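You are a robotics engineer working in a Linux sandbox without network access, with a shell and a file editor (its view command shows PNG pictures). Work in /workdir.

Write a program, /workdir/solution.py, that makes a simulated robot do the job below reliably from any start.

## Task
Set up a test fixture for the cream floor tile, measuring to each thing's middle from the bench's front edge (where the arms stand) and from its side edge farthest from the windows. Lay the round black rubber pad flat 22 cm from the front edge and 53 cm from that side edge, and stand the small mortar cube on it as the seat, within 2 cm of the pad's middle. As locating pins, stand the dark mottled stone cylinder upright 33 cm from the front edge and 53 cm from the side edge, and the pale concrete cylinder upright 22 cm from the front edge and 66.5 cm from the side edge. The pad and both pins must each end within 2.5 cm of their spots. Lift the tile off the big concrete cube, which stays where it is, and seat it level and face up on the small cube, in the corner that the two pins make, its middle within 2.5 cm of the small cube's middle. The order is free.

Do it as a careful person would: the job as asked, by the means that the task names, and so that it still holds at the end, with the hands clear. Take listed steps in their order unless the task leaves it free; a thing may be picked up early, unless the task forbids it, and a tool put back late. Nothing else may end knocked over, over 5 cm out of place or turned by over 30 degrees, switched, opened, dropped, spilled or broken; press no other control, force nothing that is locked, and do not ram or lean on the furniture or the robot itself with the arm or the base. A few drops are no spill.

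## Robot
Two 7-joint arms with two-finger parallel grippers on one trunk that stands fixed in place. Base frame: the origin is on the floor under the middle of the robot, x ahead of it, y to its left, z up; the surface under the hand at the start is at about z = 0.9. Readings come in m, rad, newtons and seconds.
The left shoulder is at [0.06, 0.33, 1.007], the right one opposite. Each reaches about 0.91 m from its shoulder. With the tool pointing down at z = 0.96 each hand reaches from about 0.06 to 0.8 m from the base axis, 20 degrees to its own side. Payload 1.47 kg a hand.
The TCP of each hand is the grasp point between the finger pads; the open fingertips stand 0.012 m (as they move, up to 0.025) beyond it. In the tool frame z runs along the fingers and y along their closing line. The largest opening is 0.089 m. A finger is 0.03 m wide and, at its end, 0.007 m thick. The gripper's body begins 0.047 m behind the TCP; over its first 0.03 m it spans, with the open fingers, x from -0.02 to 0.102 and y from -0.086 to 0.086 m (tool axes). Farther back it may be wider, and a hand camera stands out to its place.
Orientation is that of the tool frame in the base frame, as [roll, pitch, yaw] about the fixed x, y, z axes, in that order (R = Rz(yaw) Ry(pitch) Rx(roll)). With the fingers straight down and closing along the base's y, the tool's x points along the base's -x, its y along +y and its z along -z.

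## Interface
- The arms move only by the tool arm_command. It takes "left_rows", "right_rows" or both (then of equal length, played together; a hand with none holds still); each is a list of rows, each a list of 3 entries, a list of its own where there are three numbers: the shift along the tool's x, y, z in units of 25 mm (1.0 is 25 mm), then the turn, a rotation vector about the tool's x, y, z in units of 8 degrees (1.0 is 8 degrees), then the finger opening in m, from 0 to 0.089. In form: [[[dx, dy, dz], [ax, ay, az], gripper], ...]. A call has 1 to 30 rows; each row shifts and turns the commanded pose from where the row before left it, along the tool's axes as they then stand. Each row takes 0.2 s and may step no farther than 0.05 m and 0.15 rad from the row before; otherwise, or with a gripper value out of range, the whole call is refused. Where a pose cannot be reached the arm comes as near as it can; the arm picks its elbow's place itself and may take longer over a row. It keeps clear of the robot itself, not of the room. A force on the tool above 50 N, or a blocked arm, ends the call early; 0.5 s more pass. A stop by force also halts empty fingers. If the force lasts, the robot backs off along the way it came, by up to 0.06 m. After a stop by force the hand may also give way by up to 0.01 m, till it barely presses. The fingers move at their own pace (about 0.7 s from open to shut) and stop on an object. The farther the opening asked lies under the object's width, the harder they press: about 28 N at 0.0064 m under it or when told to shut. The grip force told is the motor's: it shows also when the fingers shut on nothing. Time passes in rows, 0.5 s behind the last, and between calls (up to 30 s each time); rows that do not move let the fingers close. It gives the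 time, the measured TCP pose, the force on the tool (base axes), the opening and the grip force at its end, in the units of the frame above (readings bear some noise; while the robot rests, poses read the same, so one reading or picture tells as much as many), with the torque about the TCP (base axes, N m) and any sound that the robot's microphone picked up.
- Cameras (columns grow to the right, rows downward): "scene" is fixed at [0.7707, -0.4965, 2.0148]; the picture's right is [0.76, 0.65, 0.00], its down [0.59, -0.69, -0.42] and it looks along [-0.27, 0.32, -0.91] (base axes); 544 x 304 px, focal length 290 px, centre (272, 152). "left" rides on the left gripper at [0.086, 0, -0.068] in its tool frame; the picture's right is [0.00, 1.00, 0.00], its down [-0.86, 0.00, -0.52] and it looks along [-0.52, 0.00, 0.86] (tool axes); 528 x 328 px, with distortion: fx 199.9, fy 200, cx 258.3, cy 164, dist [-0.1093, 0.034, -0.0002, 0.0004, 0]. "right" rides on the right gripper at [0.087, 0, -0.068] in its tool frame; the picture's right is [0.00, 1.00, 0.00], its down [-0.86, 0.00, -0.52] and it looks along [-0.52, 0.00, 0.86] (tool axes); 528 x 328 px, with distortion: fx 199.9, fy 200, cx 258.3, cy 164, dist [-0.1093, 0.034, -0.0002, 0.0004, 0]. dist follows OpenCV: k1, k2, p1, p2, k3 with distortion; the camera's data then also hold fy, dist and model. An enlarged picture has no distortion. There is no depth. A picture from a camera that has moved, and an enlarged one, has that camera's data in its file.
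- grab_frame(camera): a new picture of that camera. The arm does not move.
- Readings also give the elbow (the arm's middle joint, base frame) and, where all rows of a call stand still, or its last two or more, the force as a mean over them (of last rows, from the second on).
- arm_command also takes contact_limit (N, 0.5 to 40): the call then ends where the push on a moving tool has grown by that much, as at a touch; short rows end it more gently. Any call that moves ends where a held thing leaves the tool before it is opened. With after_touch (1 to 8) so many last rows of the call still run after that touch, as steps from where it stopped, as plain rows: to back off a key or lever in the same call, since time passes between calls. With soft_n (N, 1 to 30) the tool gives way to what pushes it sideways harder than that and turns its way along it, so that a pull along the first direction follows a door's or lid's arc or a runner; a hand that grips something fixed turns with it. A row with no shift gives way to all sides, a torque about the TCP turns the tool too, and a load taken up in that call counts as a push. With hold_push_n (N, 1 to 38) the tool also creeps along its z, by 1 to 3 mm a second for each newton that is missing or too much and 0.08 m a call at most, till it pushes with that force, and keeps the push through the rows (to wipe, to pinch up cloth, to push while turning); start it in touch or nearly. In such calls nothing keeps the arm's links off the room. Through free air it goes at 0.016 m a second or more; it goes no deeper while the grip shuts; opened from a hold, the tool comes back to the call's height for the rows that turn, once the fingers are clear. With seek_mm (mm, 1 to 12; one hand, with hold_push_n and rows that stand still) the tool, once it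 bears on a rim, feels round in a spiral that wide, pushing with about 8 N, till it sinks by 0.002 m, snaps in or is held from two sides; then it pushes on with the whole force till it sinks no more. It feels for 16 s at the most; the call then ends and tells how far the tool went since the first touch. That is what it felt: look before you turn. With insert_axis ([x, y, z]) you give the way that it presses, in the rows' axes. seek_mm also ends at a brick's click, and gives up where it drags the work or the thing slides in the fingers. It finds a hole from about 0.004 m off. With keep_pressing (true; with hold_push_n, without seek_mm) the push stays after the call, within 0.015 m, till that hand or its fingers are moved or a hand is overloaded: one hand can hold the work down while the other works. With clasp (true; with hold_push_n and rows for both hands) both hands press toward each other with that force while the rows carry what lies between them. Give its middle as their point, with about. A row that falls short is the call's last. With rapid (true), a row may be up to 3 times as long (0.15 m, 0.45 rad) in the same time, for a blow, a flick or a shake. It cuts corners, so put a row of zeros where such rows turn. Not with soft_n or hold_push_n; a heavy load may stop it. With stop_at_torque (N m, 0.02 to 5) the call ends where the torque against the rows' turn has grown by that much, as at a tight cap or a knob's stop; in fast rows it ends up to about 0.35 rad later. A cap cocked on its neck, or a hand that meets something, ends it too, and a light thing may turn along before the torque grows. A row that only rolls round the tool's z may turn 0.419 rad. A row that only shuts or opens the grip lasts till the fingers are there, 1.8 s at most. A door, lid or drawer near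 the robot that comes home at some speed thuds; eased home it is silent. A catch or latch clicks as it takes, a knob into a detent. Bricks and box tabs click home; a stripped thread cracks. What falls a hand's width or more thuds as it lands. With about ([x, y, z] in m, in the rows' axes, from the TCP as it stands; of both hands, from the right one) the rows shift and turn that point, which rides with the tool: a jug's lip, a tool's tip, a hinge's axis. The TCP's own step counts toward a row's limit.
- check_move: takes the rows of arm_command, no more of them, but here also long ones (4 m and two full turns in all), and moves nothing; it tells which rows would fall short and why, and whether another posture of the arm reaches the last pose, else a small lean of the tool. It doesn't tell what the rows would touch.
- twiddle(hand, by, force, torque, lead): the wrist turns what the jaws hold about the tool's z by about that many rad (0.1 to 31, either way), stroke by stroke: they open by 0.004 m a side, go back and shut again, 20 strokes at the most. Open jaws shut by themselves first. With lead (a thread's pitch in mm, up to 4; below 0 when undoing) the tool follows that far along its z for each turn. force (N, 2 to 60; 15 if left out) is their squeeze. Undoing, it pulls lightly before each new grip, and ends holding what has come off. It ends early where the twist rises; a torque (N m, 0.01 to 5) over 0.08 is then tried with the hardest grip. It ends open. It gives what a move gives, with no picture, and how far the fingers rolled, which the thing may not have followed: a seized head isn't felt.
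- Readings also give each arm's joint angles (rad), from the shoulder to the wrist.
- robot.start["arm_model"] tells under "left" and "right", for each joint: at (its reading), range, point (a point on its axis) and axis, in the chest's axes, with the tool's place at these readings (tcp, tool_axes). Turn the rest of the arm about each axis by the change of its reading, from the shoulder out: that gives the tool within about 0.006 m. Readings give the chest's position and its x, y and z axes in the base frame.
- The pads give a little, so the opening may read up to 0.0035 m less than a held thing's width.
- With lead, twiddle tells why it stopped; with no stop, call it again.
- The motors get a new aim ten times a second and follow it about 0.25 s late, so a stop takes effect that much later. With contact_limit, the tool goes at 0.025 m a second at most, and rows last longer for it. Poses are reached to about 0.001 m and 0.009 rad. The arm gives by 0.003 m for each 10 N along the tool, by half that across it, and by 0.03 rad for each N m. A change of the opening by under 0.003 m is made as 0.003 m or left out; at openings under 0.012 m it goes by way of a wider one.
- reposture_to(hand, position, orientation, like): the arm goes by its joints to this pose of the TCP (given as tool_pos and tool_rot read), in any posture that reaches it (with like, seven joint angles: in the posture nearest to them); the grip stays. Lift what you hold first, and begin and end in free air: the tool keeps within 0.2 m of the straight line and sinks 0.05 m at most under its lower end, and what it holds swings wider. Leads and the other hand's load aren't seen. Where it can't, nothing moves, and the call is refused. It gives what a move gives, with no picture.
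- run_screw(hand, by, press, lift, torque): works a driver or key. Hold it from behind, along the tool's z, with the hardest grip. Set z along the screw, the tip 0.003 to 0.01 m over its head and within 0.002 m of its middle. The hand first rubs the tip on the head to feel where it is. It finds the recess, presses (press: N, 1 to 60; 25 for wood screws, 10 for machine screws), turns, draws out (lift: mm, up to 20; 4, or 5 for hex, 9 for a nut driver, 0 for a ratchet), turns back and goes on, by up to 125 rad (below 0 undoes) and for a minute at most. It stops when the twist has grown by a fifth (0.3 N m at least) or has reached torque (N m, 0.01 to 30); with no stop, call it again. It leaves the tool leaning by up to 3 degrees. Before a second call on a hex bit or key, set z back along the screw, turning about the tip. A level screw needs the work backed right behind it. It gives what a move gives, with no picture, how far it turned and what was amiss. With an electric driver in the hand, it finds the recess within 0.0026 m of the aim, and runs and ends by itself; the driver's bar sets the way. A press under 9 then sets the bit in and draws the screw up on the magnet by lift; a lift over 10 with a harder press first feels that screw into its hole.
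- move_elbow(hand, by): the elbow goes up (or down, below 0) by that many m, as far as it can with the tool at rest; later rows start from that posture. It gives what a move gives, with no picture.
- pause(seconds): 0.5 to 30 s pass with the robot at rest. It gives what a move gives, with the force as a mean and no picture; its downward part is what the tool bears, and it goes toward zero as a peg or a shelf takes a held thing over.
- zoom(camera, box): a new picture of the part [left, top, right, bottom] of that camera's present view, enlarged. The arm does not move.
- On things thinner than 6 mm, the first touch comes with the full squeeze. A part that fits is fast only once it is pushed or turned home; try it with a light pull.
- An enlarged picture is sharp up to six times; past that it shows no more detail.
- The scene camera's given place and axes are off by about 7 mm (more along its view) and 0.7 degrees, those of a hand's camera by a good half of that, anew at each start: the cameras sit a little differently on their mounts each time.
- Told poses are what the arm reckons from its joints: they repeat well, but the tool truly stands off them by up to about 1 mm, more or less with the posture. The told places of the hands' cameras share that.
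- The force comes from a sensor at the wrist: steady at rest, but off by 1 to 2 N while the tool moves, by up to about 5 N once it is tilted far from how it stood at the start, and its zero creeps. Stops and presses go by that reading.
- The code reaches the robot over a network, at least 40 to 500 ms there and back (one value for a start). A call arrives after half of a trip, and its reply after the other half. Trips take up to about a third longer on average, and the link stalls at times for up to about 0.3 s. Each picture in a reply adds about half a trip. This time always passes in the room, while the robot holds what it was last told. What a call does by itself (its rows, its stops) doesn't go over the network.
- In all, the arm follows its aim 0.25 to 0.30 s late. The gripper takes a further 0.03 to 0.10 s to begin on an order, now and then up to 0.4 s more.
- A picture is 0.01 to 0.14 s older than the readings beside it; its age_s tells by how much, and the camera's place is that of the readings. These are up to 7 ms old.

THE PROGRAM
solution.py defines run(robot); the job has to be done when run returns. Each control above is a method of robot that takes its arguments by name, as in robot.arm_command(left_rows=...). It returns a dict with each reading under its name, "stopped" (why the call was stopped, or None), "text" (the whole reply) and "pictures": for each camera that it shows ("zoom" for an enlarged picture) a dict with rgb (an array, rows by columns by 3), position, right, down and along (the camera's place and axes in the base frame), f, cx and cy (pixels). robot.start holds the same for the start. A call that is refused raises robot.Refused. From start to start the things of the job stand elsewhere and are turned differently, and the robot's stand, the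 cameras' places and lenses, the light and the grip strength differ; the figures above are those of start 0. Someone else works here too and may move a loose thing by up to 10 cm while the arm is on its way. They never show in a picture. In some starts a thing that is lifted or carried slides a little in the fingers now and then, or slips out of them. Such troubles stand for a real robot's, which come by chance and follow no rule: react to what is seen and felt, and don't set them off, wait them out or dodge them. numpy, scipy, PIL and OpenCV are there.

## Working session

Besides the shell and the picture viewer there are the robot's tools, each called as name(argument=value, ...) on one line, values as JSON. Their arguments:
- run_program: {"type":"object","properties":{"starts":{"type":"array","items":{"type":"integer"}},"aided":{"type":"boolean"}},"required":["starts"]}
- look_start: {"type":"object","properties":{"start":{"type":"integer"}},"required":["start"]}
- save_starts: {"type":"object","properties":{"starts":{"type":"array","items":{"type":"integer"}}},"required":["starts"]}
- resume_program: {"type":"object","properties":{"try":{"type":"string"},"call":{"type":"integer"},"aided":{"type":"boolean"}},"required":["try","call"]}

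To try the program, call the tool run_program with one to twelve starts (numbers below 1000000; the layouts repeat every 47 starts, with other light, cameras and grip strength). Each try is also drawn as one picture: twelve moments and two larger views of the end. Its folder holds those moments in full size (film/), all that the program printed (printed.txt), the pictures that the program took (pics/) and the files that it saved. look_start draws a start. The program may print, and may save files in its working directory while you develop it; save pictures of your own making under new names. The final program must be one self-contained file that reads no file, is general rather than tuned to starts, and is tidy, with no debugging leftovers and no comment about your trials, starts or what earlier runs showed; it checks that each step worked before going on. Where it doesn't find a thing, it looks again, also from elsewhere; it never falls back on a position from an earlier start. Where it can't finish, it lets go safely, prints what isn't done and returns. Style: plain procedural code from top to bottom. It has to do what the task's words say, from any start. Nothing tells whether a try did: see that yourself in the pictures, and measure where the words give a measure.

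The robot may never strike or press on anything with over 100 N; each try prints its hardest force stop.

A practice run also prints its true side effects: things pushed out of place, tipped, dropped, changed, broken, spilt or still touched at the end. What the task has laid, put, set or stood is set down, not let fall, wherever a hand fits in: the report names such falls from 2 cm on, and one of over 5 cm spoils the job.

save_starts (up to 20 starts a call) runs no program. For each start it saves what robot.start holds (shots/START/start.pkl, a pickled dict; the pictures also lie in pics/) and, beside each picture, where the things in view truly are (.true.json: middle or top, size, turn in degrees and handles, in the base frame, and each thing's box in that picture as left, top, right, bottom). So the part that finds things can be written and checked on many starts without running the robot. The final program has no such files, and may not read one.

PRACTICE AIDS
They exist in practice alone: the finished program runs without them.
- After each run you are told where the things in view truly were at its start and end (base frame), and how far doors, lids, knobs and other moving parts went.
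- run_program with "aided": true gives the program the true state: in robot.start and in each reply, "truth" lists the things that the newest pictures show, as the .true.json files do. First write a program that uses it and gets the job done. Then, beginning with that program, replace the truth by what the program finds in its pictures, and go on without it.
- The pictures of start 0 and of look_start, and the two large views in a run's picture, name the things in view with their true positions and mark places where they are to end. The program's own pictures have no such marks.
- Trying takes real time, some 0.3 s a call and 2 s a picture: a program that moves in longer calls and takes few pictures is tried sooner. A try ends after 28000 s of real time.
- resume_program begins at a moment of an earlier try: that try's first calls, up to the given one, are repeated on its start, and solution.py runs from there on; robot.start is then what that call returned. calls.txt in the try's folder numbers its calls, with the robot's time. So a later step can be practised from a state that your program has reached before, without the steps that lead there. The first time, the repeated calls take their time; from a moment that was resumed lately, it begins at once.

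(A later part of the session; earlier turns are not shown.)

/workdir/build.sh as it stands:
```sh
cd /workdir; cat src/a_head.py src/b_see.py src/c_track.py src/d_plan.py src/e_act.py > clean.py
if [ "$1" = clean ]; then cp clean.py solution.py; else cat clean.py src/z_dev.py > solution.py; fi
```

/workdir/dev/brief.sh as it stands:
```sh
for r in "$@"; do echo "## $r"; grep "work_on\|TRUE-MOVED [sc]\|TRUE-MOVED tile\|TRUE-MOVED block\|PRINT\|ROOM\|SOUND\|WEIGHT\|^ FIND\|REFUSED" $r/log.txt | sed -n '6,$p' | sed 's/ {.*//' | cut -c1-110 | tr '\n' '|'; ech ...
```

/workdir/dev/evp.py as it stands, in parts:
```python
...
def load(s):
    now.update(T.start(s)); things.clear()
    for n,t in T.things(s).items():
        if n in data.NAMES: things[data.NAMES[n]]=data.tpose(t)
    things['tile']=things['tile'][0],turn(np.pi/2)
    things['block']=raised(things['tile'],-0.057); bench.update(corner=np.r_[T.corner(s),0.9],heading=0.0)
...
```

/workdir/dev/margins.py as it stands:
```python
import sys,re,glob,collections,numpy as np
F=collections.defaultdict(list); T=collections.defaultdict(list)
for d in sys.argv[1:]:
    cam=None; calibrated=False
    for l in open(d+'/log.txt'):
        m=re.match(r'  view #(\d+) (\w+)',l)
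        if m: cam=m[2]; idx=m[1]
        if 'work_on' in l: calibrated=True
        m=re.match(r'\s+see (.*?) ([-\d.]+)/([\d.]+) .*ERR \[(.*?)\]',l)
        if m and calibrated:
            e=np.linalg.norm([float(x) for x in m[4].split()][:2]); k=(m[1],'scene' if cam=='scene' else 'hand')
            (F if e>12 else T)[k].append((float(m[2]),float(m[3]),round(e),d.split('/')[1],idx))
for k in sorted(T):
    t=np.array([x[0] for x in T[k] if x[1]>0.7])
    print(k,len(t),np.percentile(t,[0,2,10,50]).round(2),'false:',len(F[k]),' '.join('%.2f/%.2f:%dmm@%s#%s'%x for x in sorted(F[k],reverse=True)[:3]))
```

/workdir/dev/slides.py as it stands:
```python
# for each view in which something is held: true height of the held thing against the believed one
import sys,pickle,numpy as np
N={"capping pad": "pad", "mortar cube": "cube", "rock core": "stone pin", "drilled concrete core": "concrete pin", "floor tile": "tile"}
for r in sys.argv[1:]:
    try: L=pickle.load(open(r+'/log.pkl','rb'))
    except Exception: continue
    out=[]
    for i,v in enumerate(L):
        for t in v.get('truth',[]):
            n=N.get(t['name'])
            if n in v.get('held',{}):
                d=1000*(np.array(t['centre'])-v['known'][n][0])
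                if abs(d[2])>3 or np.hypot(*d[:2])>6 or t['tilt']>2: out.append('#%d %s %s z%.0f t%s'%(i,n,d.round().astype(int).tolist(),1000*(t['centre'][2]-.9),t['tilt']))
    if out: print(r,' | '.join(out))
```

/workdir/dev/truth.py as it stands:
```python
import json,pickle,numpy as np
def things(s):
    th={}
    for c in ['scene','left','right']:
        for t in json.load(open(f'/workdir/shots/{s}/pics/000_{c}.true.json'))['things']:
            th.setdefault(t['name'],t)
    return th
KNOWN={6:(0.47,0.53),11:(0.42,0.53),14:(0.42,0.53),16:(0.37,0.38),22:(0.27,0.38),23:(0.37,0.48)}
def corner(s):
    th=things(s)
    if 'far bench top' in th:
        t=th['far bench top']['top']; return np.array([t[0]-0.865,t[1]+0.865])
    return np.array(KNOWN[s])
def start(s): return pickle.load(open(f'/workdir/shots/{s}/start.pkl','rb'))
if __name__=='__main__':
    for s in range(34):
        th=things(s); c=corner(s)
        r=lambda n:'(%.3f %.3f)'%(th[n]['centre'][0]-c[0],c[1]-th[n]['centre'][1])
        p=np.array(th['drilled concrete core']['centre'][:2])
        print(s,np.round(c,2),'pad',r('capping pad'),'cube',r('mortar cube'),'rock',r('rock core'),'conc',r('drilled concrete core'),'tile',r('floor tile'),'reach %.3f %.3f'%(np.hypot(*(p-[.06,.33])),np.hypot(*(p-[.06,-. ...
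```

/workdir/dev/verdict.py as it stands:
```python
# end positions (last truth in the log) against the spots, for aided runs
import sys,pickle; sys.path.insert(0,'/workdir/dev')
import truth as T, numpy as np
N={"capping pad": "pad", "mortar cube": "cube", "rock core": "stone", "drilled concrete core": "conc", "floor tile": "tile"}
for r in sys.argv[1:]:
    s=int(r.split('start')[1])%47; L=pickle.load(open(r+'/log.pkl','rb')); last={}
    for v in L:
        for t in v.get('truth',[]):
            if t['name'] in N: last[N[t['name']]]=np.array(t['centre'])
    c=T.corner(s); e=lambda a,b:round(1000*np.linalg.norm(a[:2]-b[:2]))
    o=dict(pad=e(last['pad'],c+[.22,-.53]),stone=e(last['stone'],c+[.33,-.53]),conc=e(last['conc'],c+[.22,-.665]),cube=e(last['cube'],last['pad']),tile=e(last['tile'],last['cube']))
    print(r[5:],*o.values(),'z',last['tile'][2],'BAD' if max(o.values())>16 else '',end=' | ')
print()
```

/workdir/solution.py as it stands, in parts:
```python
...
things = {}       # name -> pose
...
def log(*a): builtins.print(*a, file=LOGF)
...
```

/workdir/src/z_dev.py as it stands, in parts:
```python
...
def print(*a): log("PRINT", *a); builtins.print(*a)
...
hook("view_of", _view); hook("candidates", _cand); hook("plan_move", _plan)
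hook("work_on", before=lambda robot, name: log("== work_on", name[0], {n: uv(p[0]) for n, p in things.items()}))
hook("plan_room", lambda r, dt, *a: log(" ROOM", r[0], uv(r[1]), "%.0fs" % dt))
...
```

```bash
cd /workdir; python3 dev/verdict.py runs/029_*; bash dev/brief.sh runs/029_* | sed 's/== work_on //g; s/ WEIGHT [a-z ]*[0-9.]*//g; s/PRINT The fixture is set up.//' | tr -s '|'; python3 dev/margins.py runs/029_* 2>&1 | tail -20;  python3 dev/slides.py runs/029_* runs/022_* | cut -c1-200
```

```text
029_start472 1 1 1 3 7 z 0.97  | 029_start502 1 4 4 1 5 z 0.97  | 029_start517 3 3 2 1 1 z 0.97  | 029_start520 4 5 4 2 7 z 0.97  | 029_start521 4 3 4 2 6 z 0.97  | 029_start528 3 3 2 1 2 z 0.97  | 029_start533 2 1 2 3 6 z 0.97  | 029_start576 4 1 5 2 5 z 0.97  | 029_start579 3 4 3 1 4 z 0.97  | 029_start581 2 2 4 1 2 z 0.97  | 029_start587 2 2 3 2 2 z 0.97  | 029_start612 5 5 7 1 5 z 0.97  | 
## runs/029_start472
 FIND concrete pin|stone pin|pad|cube|tile|concrete pin|
## runs/029_start502
stone pin|pad|cube|tile|concrete pin|PRINT The concrete pin has slipped.|concrete pin|
## runs/029_start517
stone pin|pad|pad|cube|tile|concrete pin|PRINT The concrete pin has slipped.|concrete pin|
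## runs/029_start520
stone pin|pad|pad|cube|tile|concrete pin|
## runs/029_start521
stone pin|PRINT The stone pin has slipped.|stone pin|   TRUE-MOVED stone pin [190, 503] [232, 551] 0.95 17.0 0|pad|cube|tile|concrete pin|
## runs/029_start528
stone pin|PRINT The stone pin has slipped.|stone pin|PRINT The stone pin has slipped.|stone pin|pad|pad|cube|tile|concrete pin|
## runs/029_start533
 FIND stone pin| FIND concrete pin|stone pin|pad|pad|cube|tile|concrete pin|
## runs/029_start576
 FIND stone pin| FIND concrete pin|stone pin|pad|pad|cube|tile|concrete pin|
## runs/029_start579
stone pin|pad|cube|tile|concrete pin|
## runs/029_start581
stone pin|PRINT The stone pin has slipped.|stone pin|pad|pad|cube|tile|concrete pin|
## runs/029_start587
stone pin|pad|pad|cube|tile|concrete pin|
## runs/029_start612
stone pin|   TRUE-MOVED stone pin [182, 349] [90, 365] 0.95 -164.0 0| FIND tile|pad|cube|tile|concrete pin|
('concrete pin', 'hand') 65 [0.3  0.33 0.37 0.52] false: 4 0.26/0.79:87mm@029_start528#32 0.21/0.87:95mm@029_start533#45 0.14/0.54:65mm@029_start612#27
('concrete pin', 'scene') 303 [0.36 0.43 0.47 0.57] false: 0 
('cube', 'hand') 139 [0.32 0.35 0.41 0.49] false: 12 0.35/0.62:12mm@029_start517#16 0.23/0.51:50mm@029_start612#25 0.22/0.63:45mm@029_start520#35
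('cube', 'scene') 203 [0.06 0.31 0.36 0.44] false: 10 0.26/1.00:23mm@029_start579#24 0.24/0.98:17mm@029_start579#22 0.14/0.68:104mm@029_start472#64
('pad', 'hand') 153 [0.41 0.43 0.46 0.58] false: 17 0.28/0.47:43mm@029_start521#52 0.28/0.47:19mm@029_start581#83 0.26/0.58:31mm@029_start528#59
('pad', 'scene') 208 [0.31 0.65 0.69 0.75] false: 2 0.20/0.43:14mm@029_start576#19 0.17/0.62:22mm@029_start581#65
('stone pin', 'hand') 111 [0.3  0.33 0.44 0.52] false: 55 0.30/0.47:24mm@029_start587#79 0.30/0.42:18mm@029_start581#93 0.27/0.64:32mm@029_start521#87
('stone pin', 'scene') 338 [0.32 0.48 0.51 0.57] false: 0 
('tile', 'hand') 22 [0.2  0.22 0.27 0.44] false: 15 0.40/0.50:54mm@029_start579#75 0.39/0.44:29mm@029_start528#88 0.39/0.43:29mm@029_start581#19
('tile', 'scene') 430 [0.23 0.24 0.45 0.54] false: 4 0.52/0.42:44mm@029_start533#82 0.43/0.48:83mm@029_start533#84 0.43/0.43:16mm@029_start533#88
runs/029_start472 #65 concrete pin [-3, -1, -6] z62 t0 | #66 concrete pin [-3, -1, -6] z62 t0 | #67 concrete pin [-2, -3, -6] z62 t0 | #68 concrete pin [-2, -3, -6] z62 t0 | #69 concrete pin [-3, -3, 
runs/029_start502 #72 concrete pin [3, 0, -21] z50 t0
runs/029_start517 #66 concrete pin [3, 0, -21] z50 t0 | #80 concrete pin [1, -2, -4] z65 t2 | #81 concrete pin [1, -2, -4] z65 t2 | #82 concrete pin [0, -2, -5] z63 t2 | #83 concrete pin [0, -2, -5] z
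runs/029_start521 #23 stone pin [1, -2, -19] z50 t0 | #66 tile [0, -7, -2] z129 t1 | #67 tile [0, -6, -1] z82 t1 | #68 tile [0, -6, -1] z82 t1
runs/029_start528 #16 stone pin [2, 1, -18] z50 t0 | #24 stone pin [-2, 4, -20] z50 t0 | #67 cube [-2, -2, -6] z50 t2 | #68 cube [-2, -2, -6] z50 t2
runs/029_start581 #18 stone pin [0, 0, -20] z50 t0 | #26 stone pin [-6, 2, 0] z68 t1 | #27 stone pin [-6, 2, 0] z68 t1
runs/022_start67 #25 stone pin [1, -1, -19] z50 t0 | #54 cube [0, 3, -5] z49 t4 | #55 cube [0, 3, -5] z49 t4
runs/022_start76 #15 stone pin [-1, 0, -19] z50 t0 | #99 concrete pin [-4, -1, -19] z50 t0
```

```bash
cd /workdir && cp -r src old/src_v2d && bash build.sh && cat >> solution.py <<'E'

# ======== STAGED: the first set-down of the cube is on the pad's rim
_bring, STAGED = bring, []
def bring(robot, name, goal):
    if name == "cube" and not STAGED:
        k = int(abs(things["cube"][0][0]) * 1e4) % 3
        STAGED.append((0.056, 0.062, 0.07)[k])
        d = (things["cube"][0] - goal) * [1, 1, 0]
        goal = goal + STAGED[0] * d / np.linalg.norm(d)
        log("PRINT staged", STAGED)
    _bring(robot, name, goal)
E
```

```text
(no output)
```

run_program(starts=[474,477,483,491], aided=true)

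```text
start 474: the program ran to its end; ended at 2045 s after 1139 calls; force stops 0; side effects: none; picture: runs/030_start474/film.png
truly, at the start (base frame, m): capping pad middle [0.395, 0.301, 0.906], turned 11.0 degrees; far bench top top [1.185, -0.335, 0.9], turned -90.0 degrees; mortar cube middle [0.606, 0.237, 0.925], turned 109.0 degrees; rock core middle [0.345, 0.03, 0.95], turned 18.0 degrees; drilled concrete core middle [0.896, -0.308, 0.95], turned -145.0 degrees; floor tile middle [0.518, -0.34, 1.007], turned -90.0 degrees; concrete cube middle [0.518, -0.34, 0.95], turned -90.0 degrees; far bench front first drawer middle [0.51, 0.215, 0.769], slid to 0.0 (shut 0.0, open 0.38)
truly, at the end (base frame, m): capping pad middle [0.542, 0.001, 0.906], turned 5.0 degrees; mortar cube middle [0.555, 0.065, 0.935], turned 111.0 degrees; rock core middle [0.651, 0.003, 0.95], turned 34.0 degrees; drilled concrete core middle [0.896, -0.308, 0.95], turned -145.0 degrees; floor tile middle [0.518, -0.34, 1.007], turned -90.0 degrees
truly, parts that move: far bench front first drawer slides from 0 (shut) to 380 (open) mm: 0 at the start, 0 to 0 on the way, 0 at the end; far bench front second drawer slides from 0 (shut) to 380 (open) mm: 0 at the start, 0 to 0 on the way, 0 at the end
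Not in place: cube, tile, concrete pin

start 477: the program ran to its end; ended at 1155 s after 808 calls; force stops 0; side effects: none; picture: runs/030_start477/film.png
truly, at the start (base frame, m): capping pad middle [0.487, 0.35, 0.906], turned -90.0 degrees; far bench top top [1.235, -0.285, 0.9], turned -90.0 degrees; mortar cube middle [0.603, 0.295, 0.925], turned 118.0 degrees; rock core middle [0.496, 0.1, 0.95], turned 9.0 degrees; drilled concrete core middle [0.846, -0.123, 0.95], turned 60.0 degrees; floor tile middle [0.567, -0.29, 1.007], turned -90.0 degrees; concrete cube middle [0.567, -0.29, 0.95], turned -90.0 degrees; far bench front first drawer middle [0.56, 0.265, 0.769], slid to 0.0 (shut 0.0, open 0.38)
truly, at the end (base frame, m): capping pad middle [0.592, 0.051, 0.906], turned -87.0 degrees; far bench top top [1.235, -0.285, 0.9], turned -90.0 degrees; mortar cube middle [0.592, 0.121, 0.933], turned 105.0 degrees; rock core middle [0.702, 0.052, 0.95], turned 9.0 degrees; drilled concrete core middle [0.846, -0.123, 0.95], turned 60.0 degrees; floor tile middle [0.567, -0.29, 1.007], turned -90.0 degrees
truly, parts that move: far bench front first drawer slides from 0 (shut) to 380 (open) mm: 0 at the start, 0 to 0 on the way, 0 at the end; far bench front second drawer slides from 0 (shut) to 380 (open) mm: 0 at the start, 0 to 0 on the way, 0 at the end
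Not in place: cube, tile, concrete pin

start 483: the program ran to its end; ended at 1075 s after 541 calls; force stops 0; side effects: none; picture: runs/030_start483/film.png
truly, at the start (base frame, m): capping pad middle [0.487, 0.309, 0.906], turned -112.0 degrees; far bench top top [1.285, -0.335, 0.9], turned -90.0 degrees; mortar cube middle [0.647, 0.265, 0.925], turned -159.0 degrees; rock core middle [0.608, 0.148, 0.95], turned 128.0 degrees; drilled concrete core middle [0.936, -0.242, 0.95], turned 176.0 degrees; floor tile middle [0.61, -0.34, 1.007], turned -90.0 degrees; concrete cube middle [0.61, -0.34, 0.95], turned -90.0 degrees
truly, at the end (base frame, m): capping pad middle [0.643, 0.001, 0.906], turned -109.0 degrees; mortar cube middle [0.645, 0.001, 0.938], turned 149.0 degrees; rock core middle [0.753, 0.001, 0.95], turned 113.0 degrees; drilled concrete core middle [0.643, -0.144, 0.95], turned -109.0 degrees; floor tile middle [0.649, -0.007, 0.97], turned -89.0 degrees
truly, parts that move: far bench front first drawer slides from 0 (shut) to 380 (open) mm: 0 at the start, 0 to 0 on the way, 0 at the end; far bench front second drawer slides from 0 (shut) to 380 (open) mm: 0 at the start, 0 to 0 on the way, 0 at the end
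The fixture is set up.

start 491: the program ran to its end; ended at 478 s after 282 calls; force stops 0; side effects: none; picture: runs/030_start491/film.png
truly, at the start (base frame, m): capping pad middle [0.511, 0.297, 0.906], turned 49.0 degrees; far bench top top [1.285, -0.335, 0.9], turned -90.0 degrees; mortar cube middle [0.656, 0.238, 0.925], turned -2.0 degrees; rock core middle [0.493, -0.04, 0.95], turned -113.0 degrees; drilled concrete core middle [0.855, -0.022, 0.95], turned 168.0 degrees; floor tile middle [0.564, -0.34, 1.007], turned -90.0 degrees; concrete cube middle [0.564, -0.34, 0.95], turned -90.0 degrees
truly, at the end (base frame, m): capping pad middle [0.641, 0.005, 0.906], turned 54.0 degrees; far bench top top [1.285, -0.335, 0.9], turned -90.0 degrees; mortar cube middle [0.645, 0.006, 0.938], turned -30.0 degrees; rock core middle [0.749, 0.004, 0.95], turned -113.0 degrees; drilled concrete core middle [0.641, -0.13, 0.95], turned -113.0 degrees; floor tile middle [0.639, 0.0, 0.97], turned -90.0 degrees
truly, parts that move: far bench front first drawer slides from 0 (shut) to 380 (open) mm: 0 at the start, 0 to 0 on the way, 0 at the end; far bench front second drawer slides from 0 (shut) to 380 (open) mm: 0 at the start, 0 to 0 on the way, 0 at the end
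The concrete pin has slipped.
The fixture is set up.
```

```bash
cd /workdir && for s in 474 477 483 491; do echo "### $s"; sed -n '/PRINT staged/,$p' runs/030_start$s/log.txt | awk '/work_on/{n++} n==1' | grep "see cube\|plan \|FIND\|work_on\|WEIGHT\|view #\|o 0.0[0-6]" | cut -c1-150 | head -24; done; python3 - <<'E'
import pickle
for s in (474,477,483,491):
    L=pickle.load(open('/workdir/runs/030_start%d/log.pkl'%s,'rb'))
    print(s,[(i,t['tilt'],t['centre'][2]) for i,v in enumerate(L) for t in v.get('truth',[]) if t['name']=='mortar cube' and t['tilt']>5][:2])
E
```

```text
### 474
== work_on cube {'tile': [196, 872], 'block': [196, 872], 'pad': [222, 528], 'stone pin': [328, 527], 'concrete pin': [564, 846], 'cube': [232, 461]}
 plan cube [232, 461] -> [222, 528] ('left', 'lean 0', 'yaw', array([-74., -45.]), [[232, 461], [212, 509]]) 0.2s
 plan cube [232, 461] -> [222, 528] ('left', 'lean 0', 'yaw', array([-74., -45.]), [[232, 461], [212, 509]]) 0.2s
  view #57 left c129
     see cube 0.35/0.88 [234, 460] shift 2 ERR [  1.   7. -10.] next 0.35
  view #58 left c131
     see cube 0.35/0.88 [234, 462] shift 2 ERR [  1.   5. -10.] next 0.35
  view #59 left c133
     see cube 0.28/0.86 [242, 468] shift 10 ERR [  9.  -1. -10.] next 0.28
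  view #60 left c135
     see cube 0.36/0.88 [233, 460] shift 11 ERR [  0.   7. -10.] next 0.20
 plan cube [233, 460] -> [222, 528] ('left', 'lean 0', 'yaw', array([ 17., -45.]), [[233, 460], [183, 494]]) 0.2s
  view #61 left c139
     see cube 0.31/1.00 [232, 461] shift 2 ERR [ -1.   6. -10.] next 0.30
  view #62 left c141
     see cube 0.30/1.00 [232, 463] shift 2 ERR [ -1.   4. -10.] next 0.30
  view #63 left c143
     see cube 0.28/1.00 [227, 463] shift 4 ERR [ -6.   4. -10.] next 0.28
  view #64 left c145
     see cube 0.32/1.00 [232, 461] shift 5 ERR [ -1.   6. -10.] next 0.32
 plan cube [232, 461] -> [222, 528] ('left', 'lean 0', 'yaw', array([-74., -45.]), [[232, 461], [212, 509]]) 0.2s
  view #65 left c149
     see cube 0.35/0.88 [234, 461] shift 1 ERR [  1.   6. -10.] next 0.35
  view #66 left c151
### 477
== work_on cube {'tile': [194, 870], 'block': [194, 870], 'pad': [221, 528], 'stone pin': [328, 528], 'concrete pin': [465, 703], 'cube': [215, 454]}
 plan cube [215, 454] -> [221, 528] ('left', 'lean 0', 'yaw', array([  6., -45.]), [[215, 454], [203, 506]]) 0.2s
 plan cube [215, 454] -> [221, 528] ('left', 'lean 0', 'yaw', array([  6., -45.]), [[215, 454], [203, 506]]) 0.2s
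  view #60 left c137
     see cube 0.31/1.00 [215, 455] shift 1 ERR [-5.  6. -8.] next 0.31
  view #61 left c139
     see cube 0.28/0.97 [213, 459] shift 5 ERR [-7.  2. -8.] next 0.28
  view #62 left c141
     see cube 0.32/1.00 [215, 455] shift 5 ERR [-5.  6. -8.] next 0.32
 plan cube [215, 455] -> [221, 528] ('left', 'lean 0', 'yaw', array([  6., -45.]), [[215, 455], [203, 506]]) 0.2s
  view #63 left c143
     see cube 0.32/1.00 [215, 454] shift 1 ERR [-5.  7. -8.] next 0.32
  view #64 left c145
     see cube 0.29/0.97 [213, 459] shift 6 ERR [-7.  2. -8.] next 0.29
  view #65 left c147
     see cube 0.30/1.00 [215, 455] shift 5 ERR [-5.  6. -8.] next 0.30
 plan cube [215, 455] -> [221, 528] ('left', 'lean 0', 'yaw', array([  6., -45.]), [[215, 455], [203, 506]]) 0.2s
  view #66 left c149
     see cube 0.30/1.00 [215, 454] shift 0 ERR [-6.  7. -8.] next 0.30
  view #67 left c151
     see cube 0.29/0.97 [213, 459] shift 5 ERR [-7.  2. -8.] next 0.29
  view #68 left c153
     see cube 0.31/1.00 [215, 453] shift 7 ERR [-6.  8. -8.] next 0.31
 plan cube [215, 453] -> [221, 528] ('left', 'lean 0', 'yaw', array([  5., -45.]), [[215, 453], [203, 505]]) 0.2s
### 483
== work_on cube {'tile': [188, 869], 'block': [188, 869], 'pad': [221, 528], 'stone pin': [331, 531], 'concrete pin': [515, 773], 'cube': [225, 448]}
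 plan cube [225, 448] -> [221, 528] ('left', 'lean 10', 'yaw', array([-17., -30.]), [[225, 448], [221, 528]]) 0.2s
 plan cube [225, 448] -> [221, 528] ('left', 'lean 10', 'yaw', array([-17., -30.]), [[225, 448], [221, 528]]) 0.2s
  view #63 left c140
     see cube 0.42/0.97 [224, 450] shift 2 ERR [-2.  2. -7.] next 0.41
  view #64 left c142
     see cube 0.47/0.97 [223, 449] shift 1 ERR [-2.  3. -7.] next 0.47
  view #65 left c144
     see cube 0.26/0.97 [221, 448] shift 3 ERR [-4.  4. -7.] next 0.26
  view #66 left c146
     see cube 0.44/1.00 [225, 448] shift 4 ERR [-0.  4. -7.] next 0.44
 plan cube [225, 448] -> [221, 528] ('left', 'lean 10', 'yaw', array([-17., -30.]), [[225, 448], [221, 528]]) 0.2s
  view #67 left c148
     see cube 0.44/1.00 [224, 448] shift 1 ERR [-1.  4. -7.] next 0.44
  view #68 left c150
     see cube 0.47/0.97 [224, 449] shift 1 ERR [-2.  3. -7.] next 0.47
  view #69 left c152
     see cube 0.25/0.97 [223, 444] shift 5 ERR [-2.  8. -7.] next 0.24
  view #70 left c154
     see cube 0.44/1.00 [225, 448] shift 4 ERR [-0.  5. -7.] next 0.42
 plan cube [225, 448] -> [221, 528] ('left', 'lean 10', 'yaw', array([-17., -30.]), [[225, 448], [221, 528]]) 0.2s
  view #71 left c156
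     see cube 0.44/1.00 [225, 448] shift 0 ERR [-0.  5. -7.] next 0.44
  view #72 left c158
### 491
== work_on cube {'tile': [144, 873], 'block': [144, 873], 'pad': [221, 527], 'stone pin': [329, 528], 'concrete pin': [433, 554], 'cube': [225, 453]}
 plan cube [225, 453] -> [221, 527] ('left', 'lean 10', 'yaw', array([-16., -30.]), [[225, 453], [221, 527]]) 0.2s
 plan cube [225, 453] -> [221, 527] ('left', 'lean 10', 'yaw', array([-16., -30.]), [[225, 453], [221, 527]]) 0.2s
  view #64 left c142
     see cube 0.44/1.00 [228, 446] shift 8 ERR [ 1.  5. -6.] next 0.44
 plan cube [228, 446] -> [221, 527] ('left', 'lean 10', 'yaw', array([-20., -30.]), [[228, 446], [224, 501]]) 0.2s
  view #65 left c144
     see cube 0.45/1.00 [227, 445] shift 1 ERR [ 0.  6. -6.] next 0.45
  view #66 left c146
     see cube 0.44/0.97 [226, 448] shift 3 ERR [-1.  3. -6.] next 0.44
  view #67 left c148
     see cube 0.33/0.97 [225, 447] shift 1 ERR [-2.  4. -6.] next 0.33
   c150 t250.1 left [227, 446] z36  F [0.1, -0.4, 2.1] o 0.05 21.5 
   c151 t251.8 left [228, 446] z64 err [-0. -0. -1.] 0.6 F [-0.2, -0.1, -3.1] o 0.05 21.2 
 WEIGHT cube 2.7
   c154 t259.1 left [220, 526] z65 err [-0.  1. -0.] 0.4 F [-0.4, 0.5, -2.9] o 0.05 21.3 
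  view #68 left c156
  view #69 scene c157
   c158 t264.1 left [221, 527] z49 err [ 1. -0.  7.] 0.1 F [0.2, -0.3, -2.2] o 0.05 21.0 stopped in row 10 (left hand): the force on the tool changed 
  view #70 left c161
     see cube 0.57/1.00 [226, 528] shift 7 ERR [ 1.  0. -0.] next 0.57
  view #71 scene c164
     see cube 0.42/1.00 [222, 525] shift 5 ERR [-3.  3. -0.] next 0.42
474 [(55, 20, 0.935), (56, 20, 0.935)]
477 [(58, 24, 0.933), (59, 24, 0.933)]
483 [(61, 18, 0.932), (62, 18, 0.932)]
491 [(62, 17, 0.931), (63, 17, 0.931)]
```

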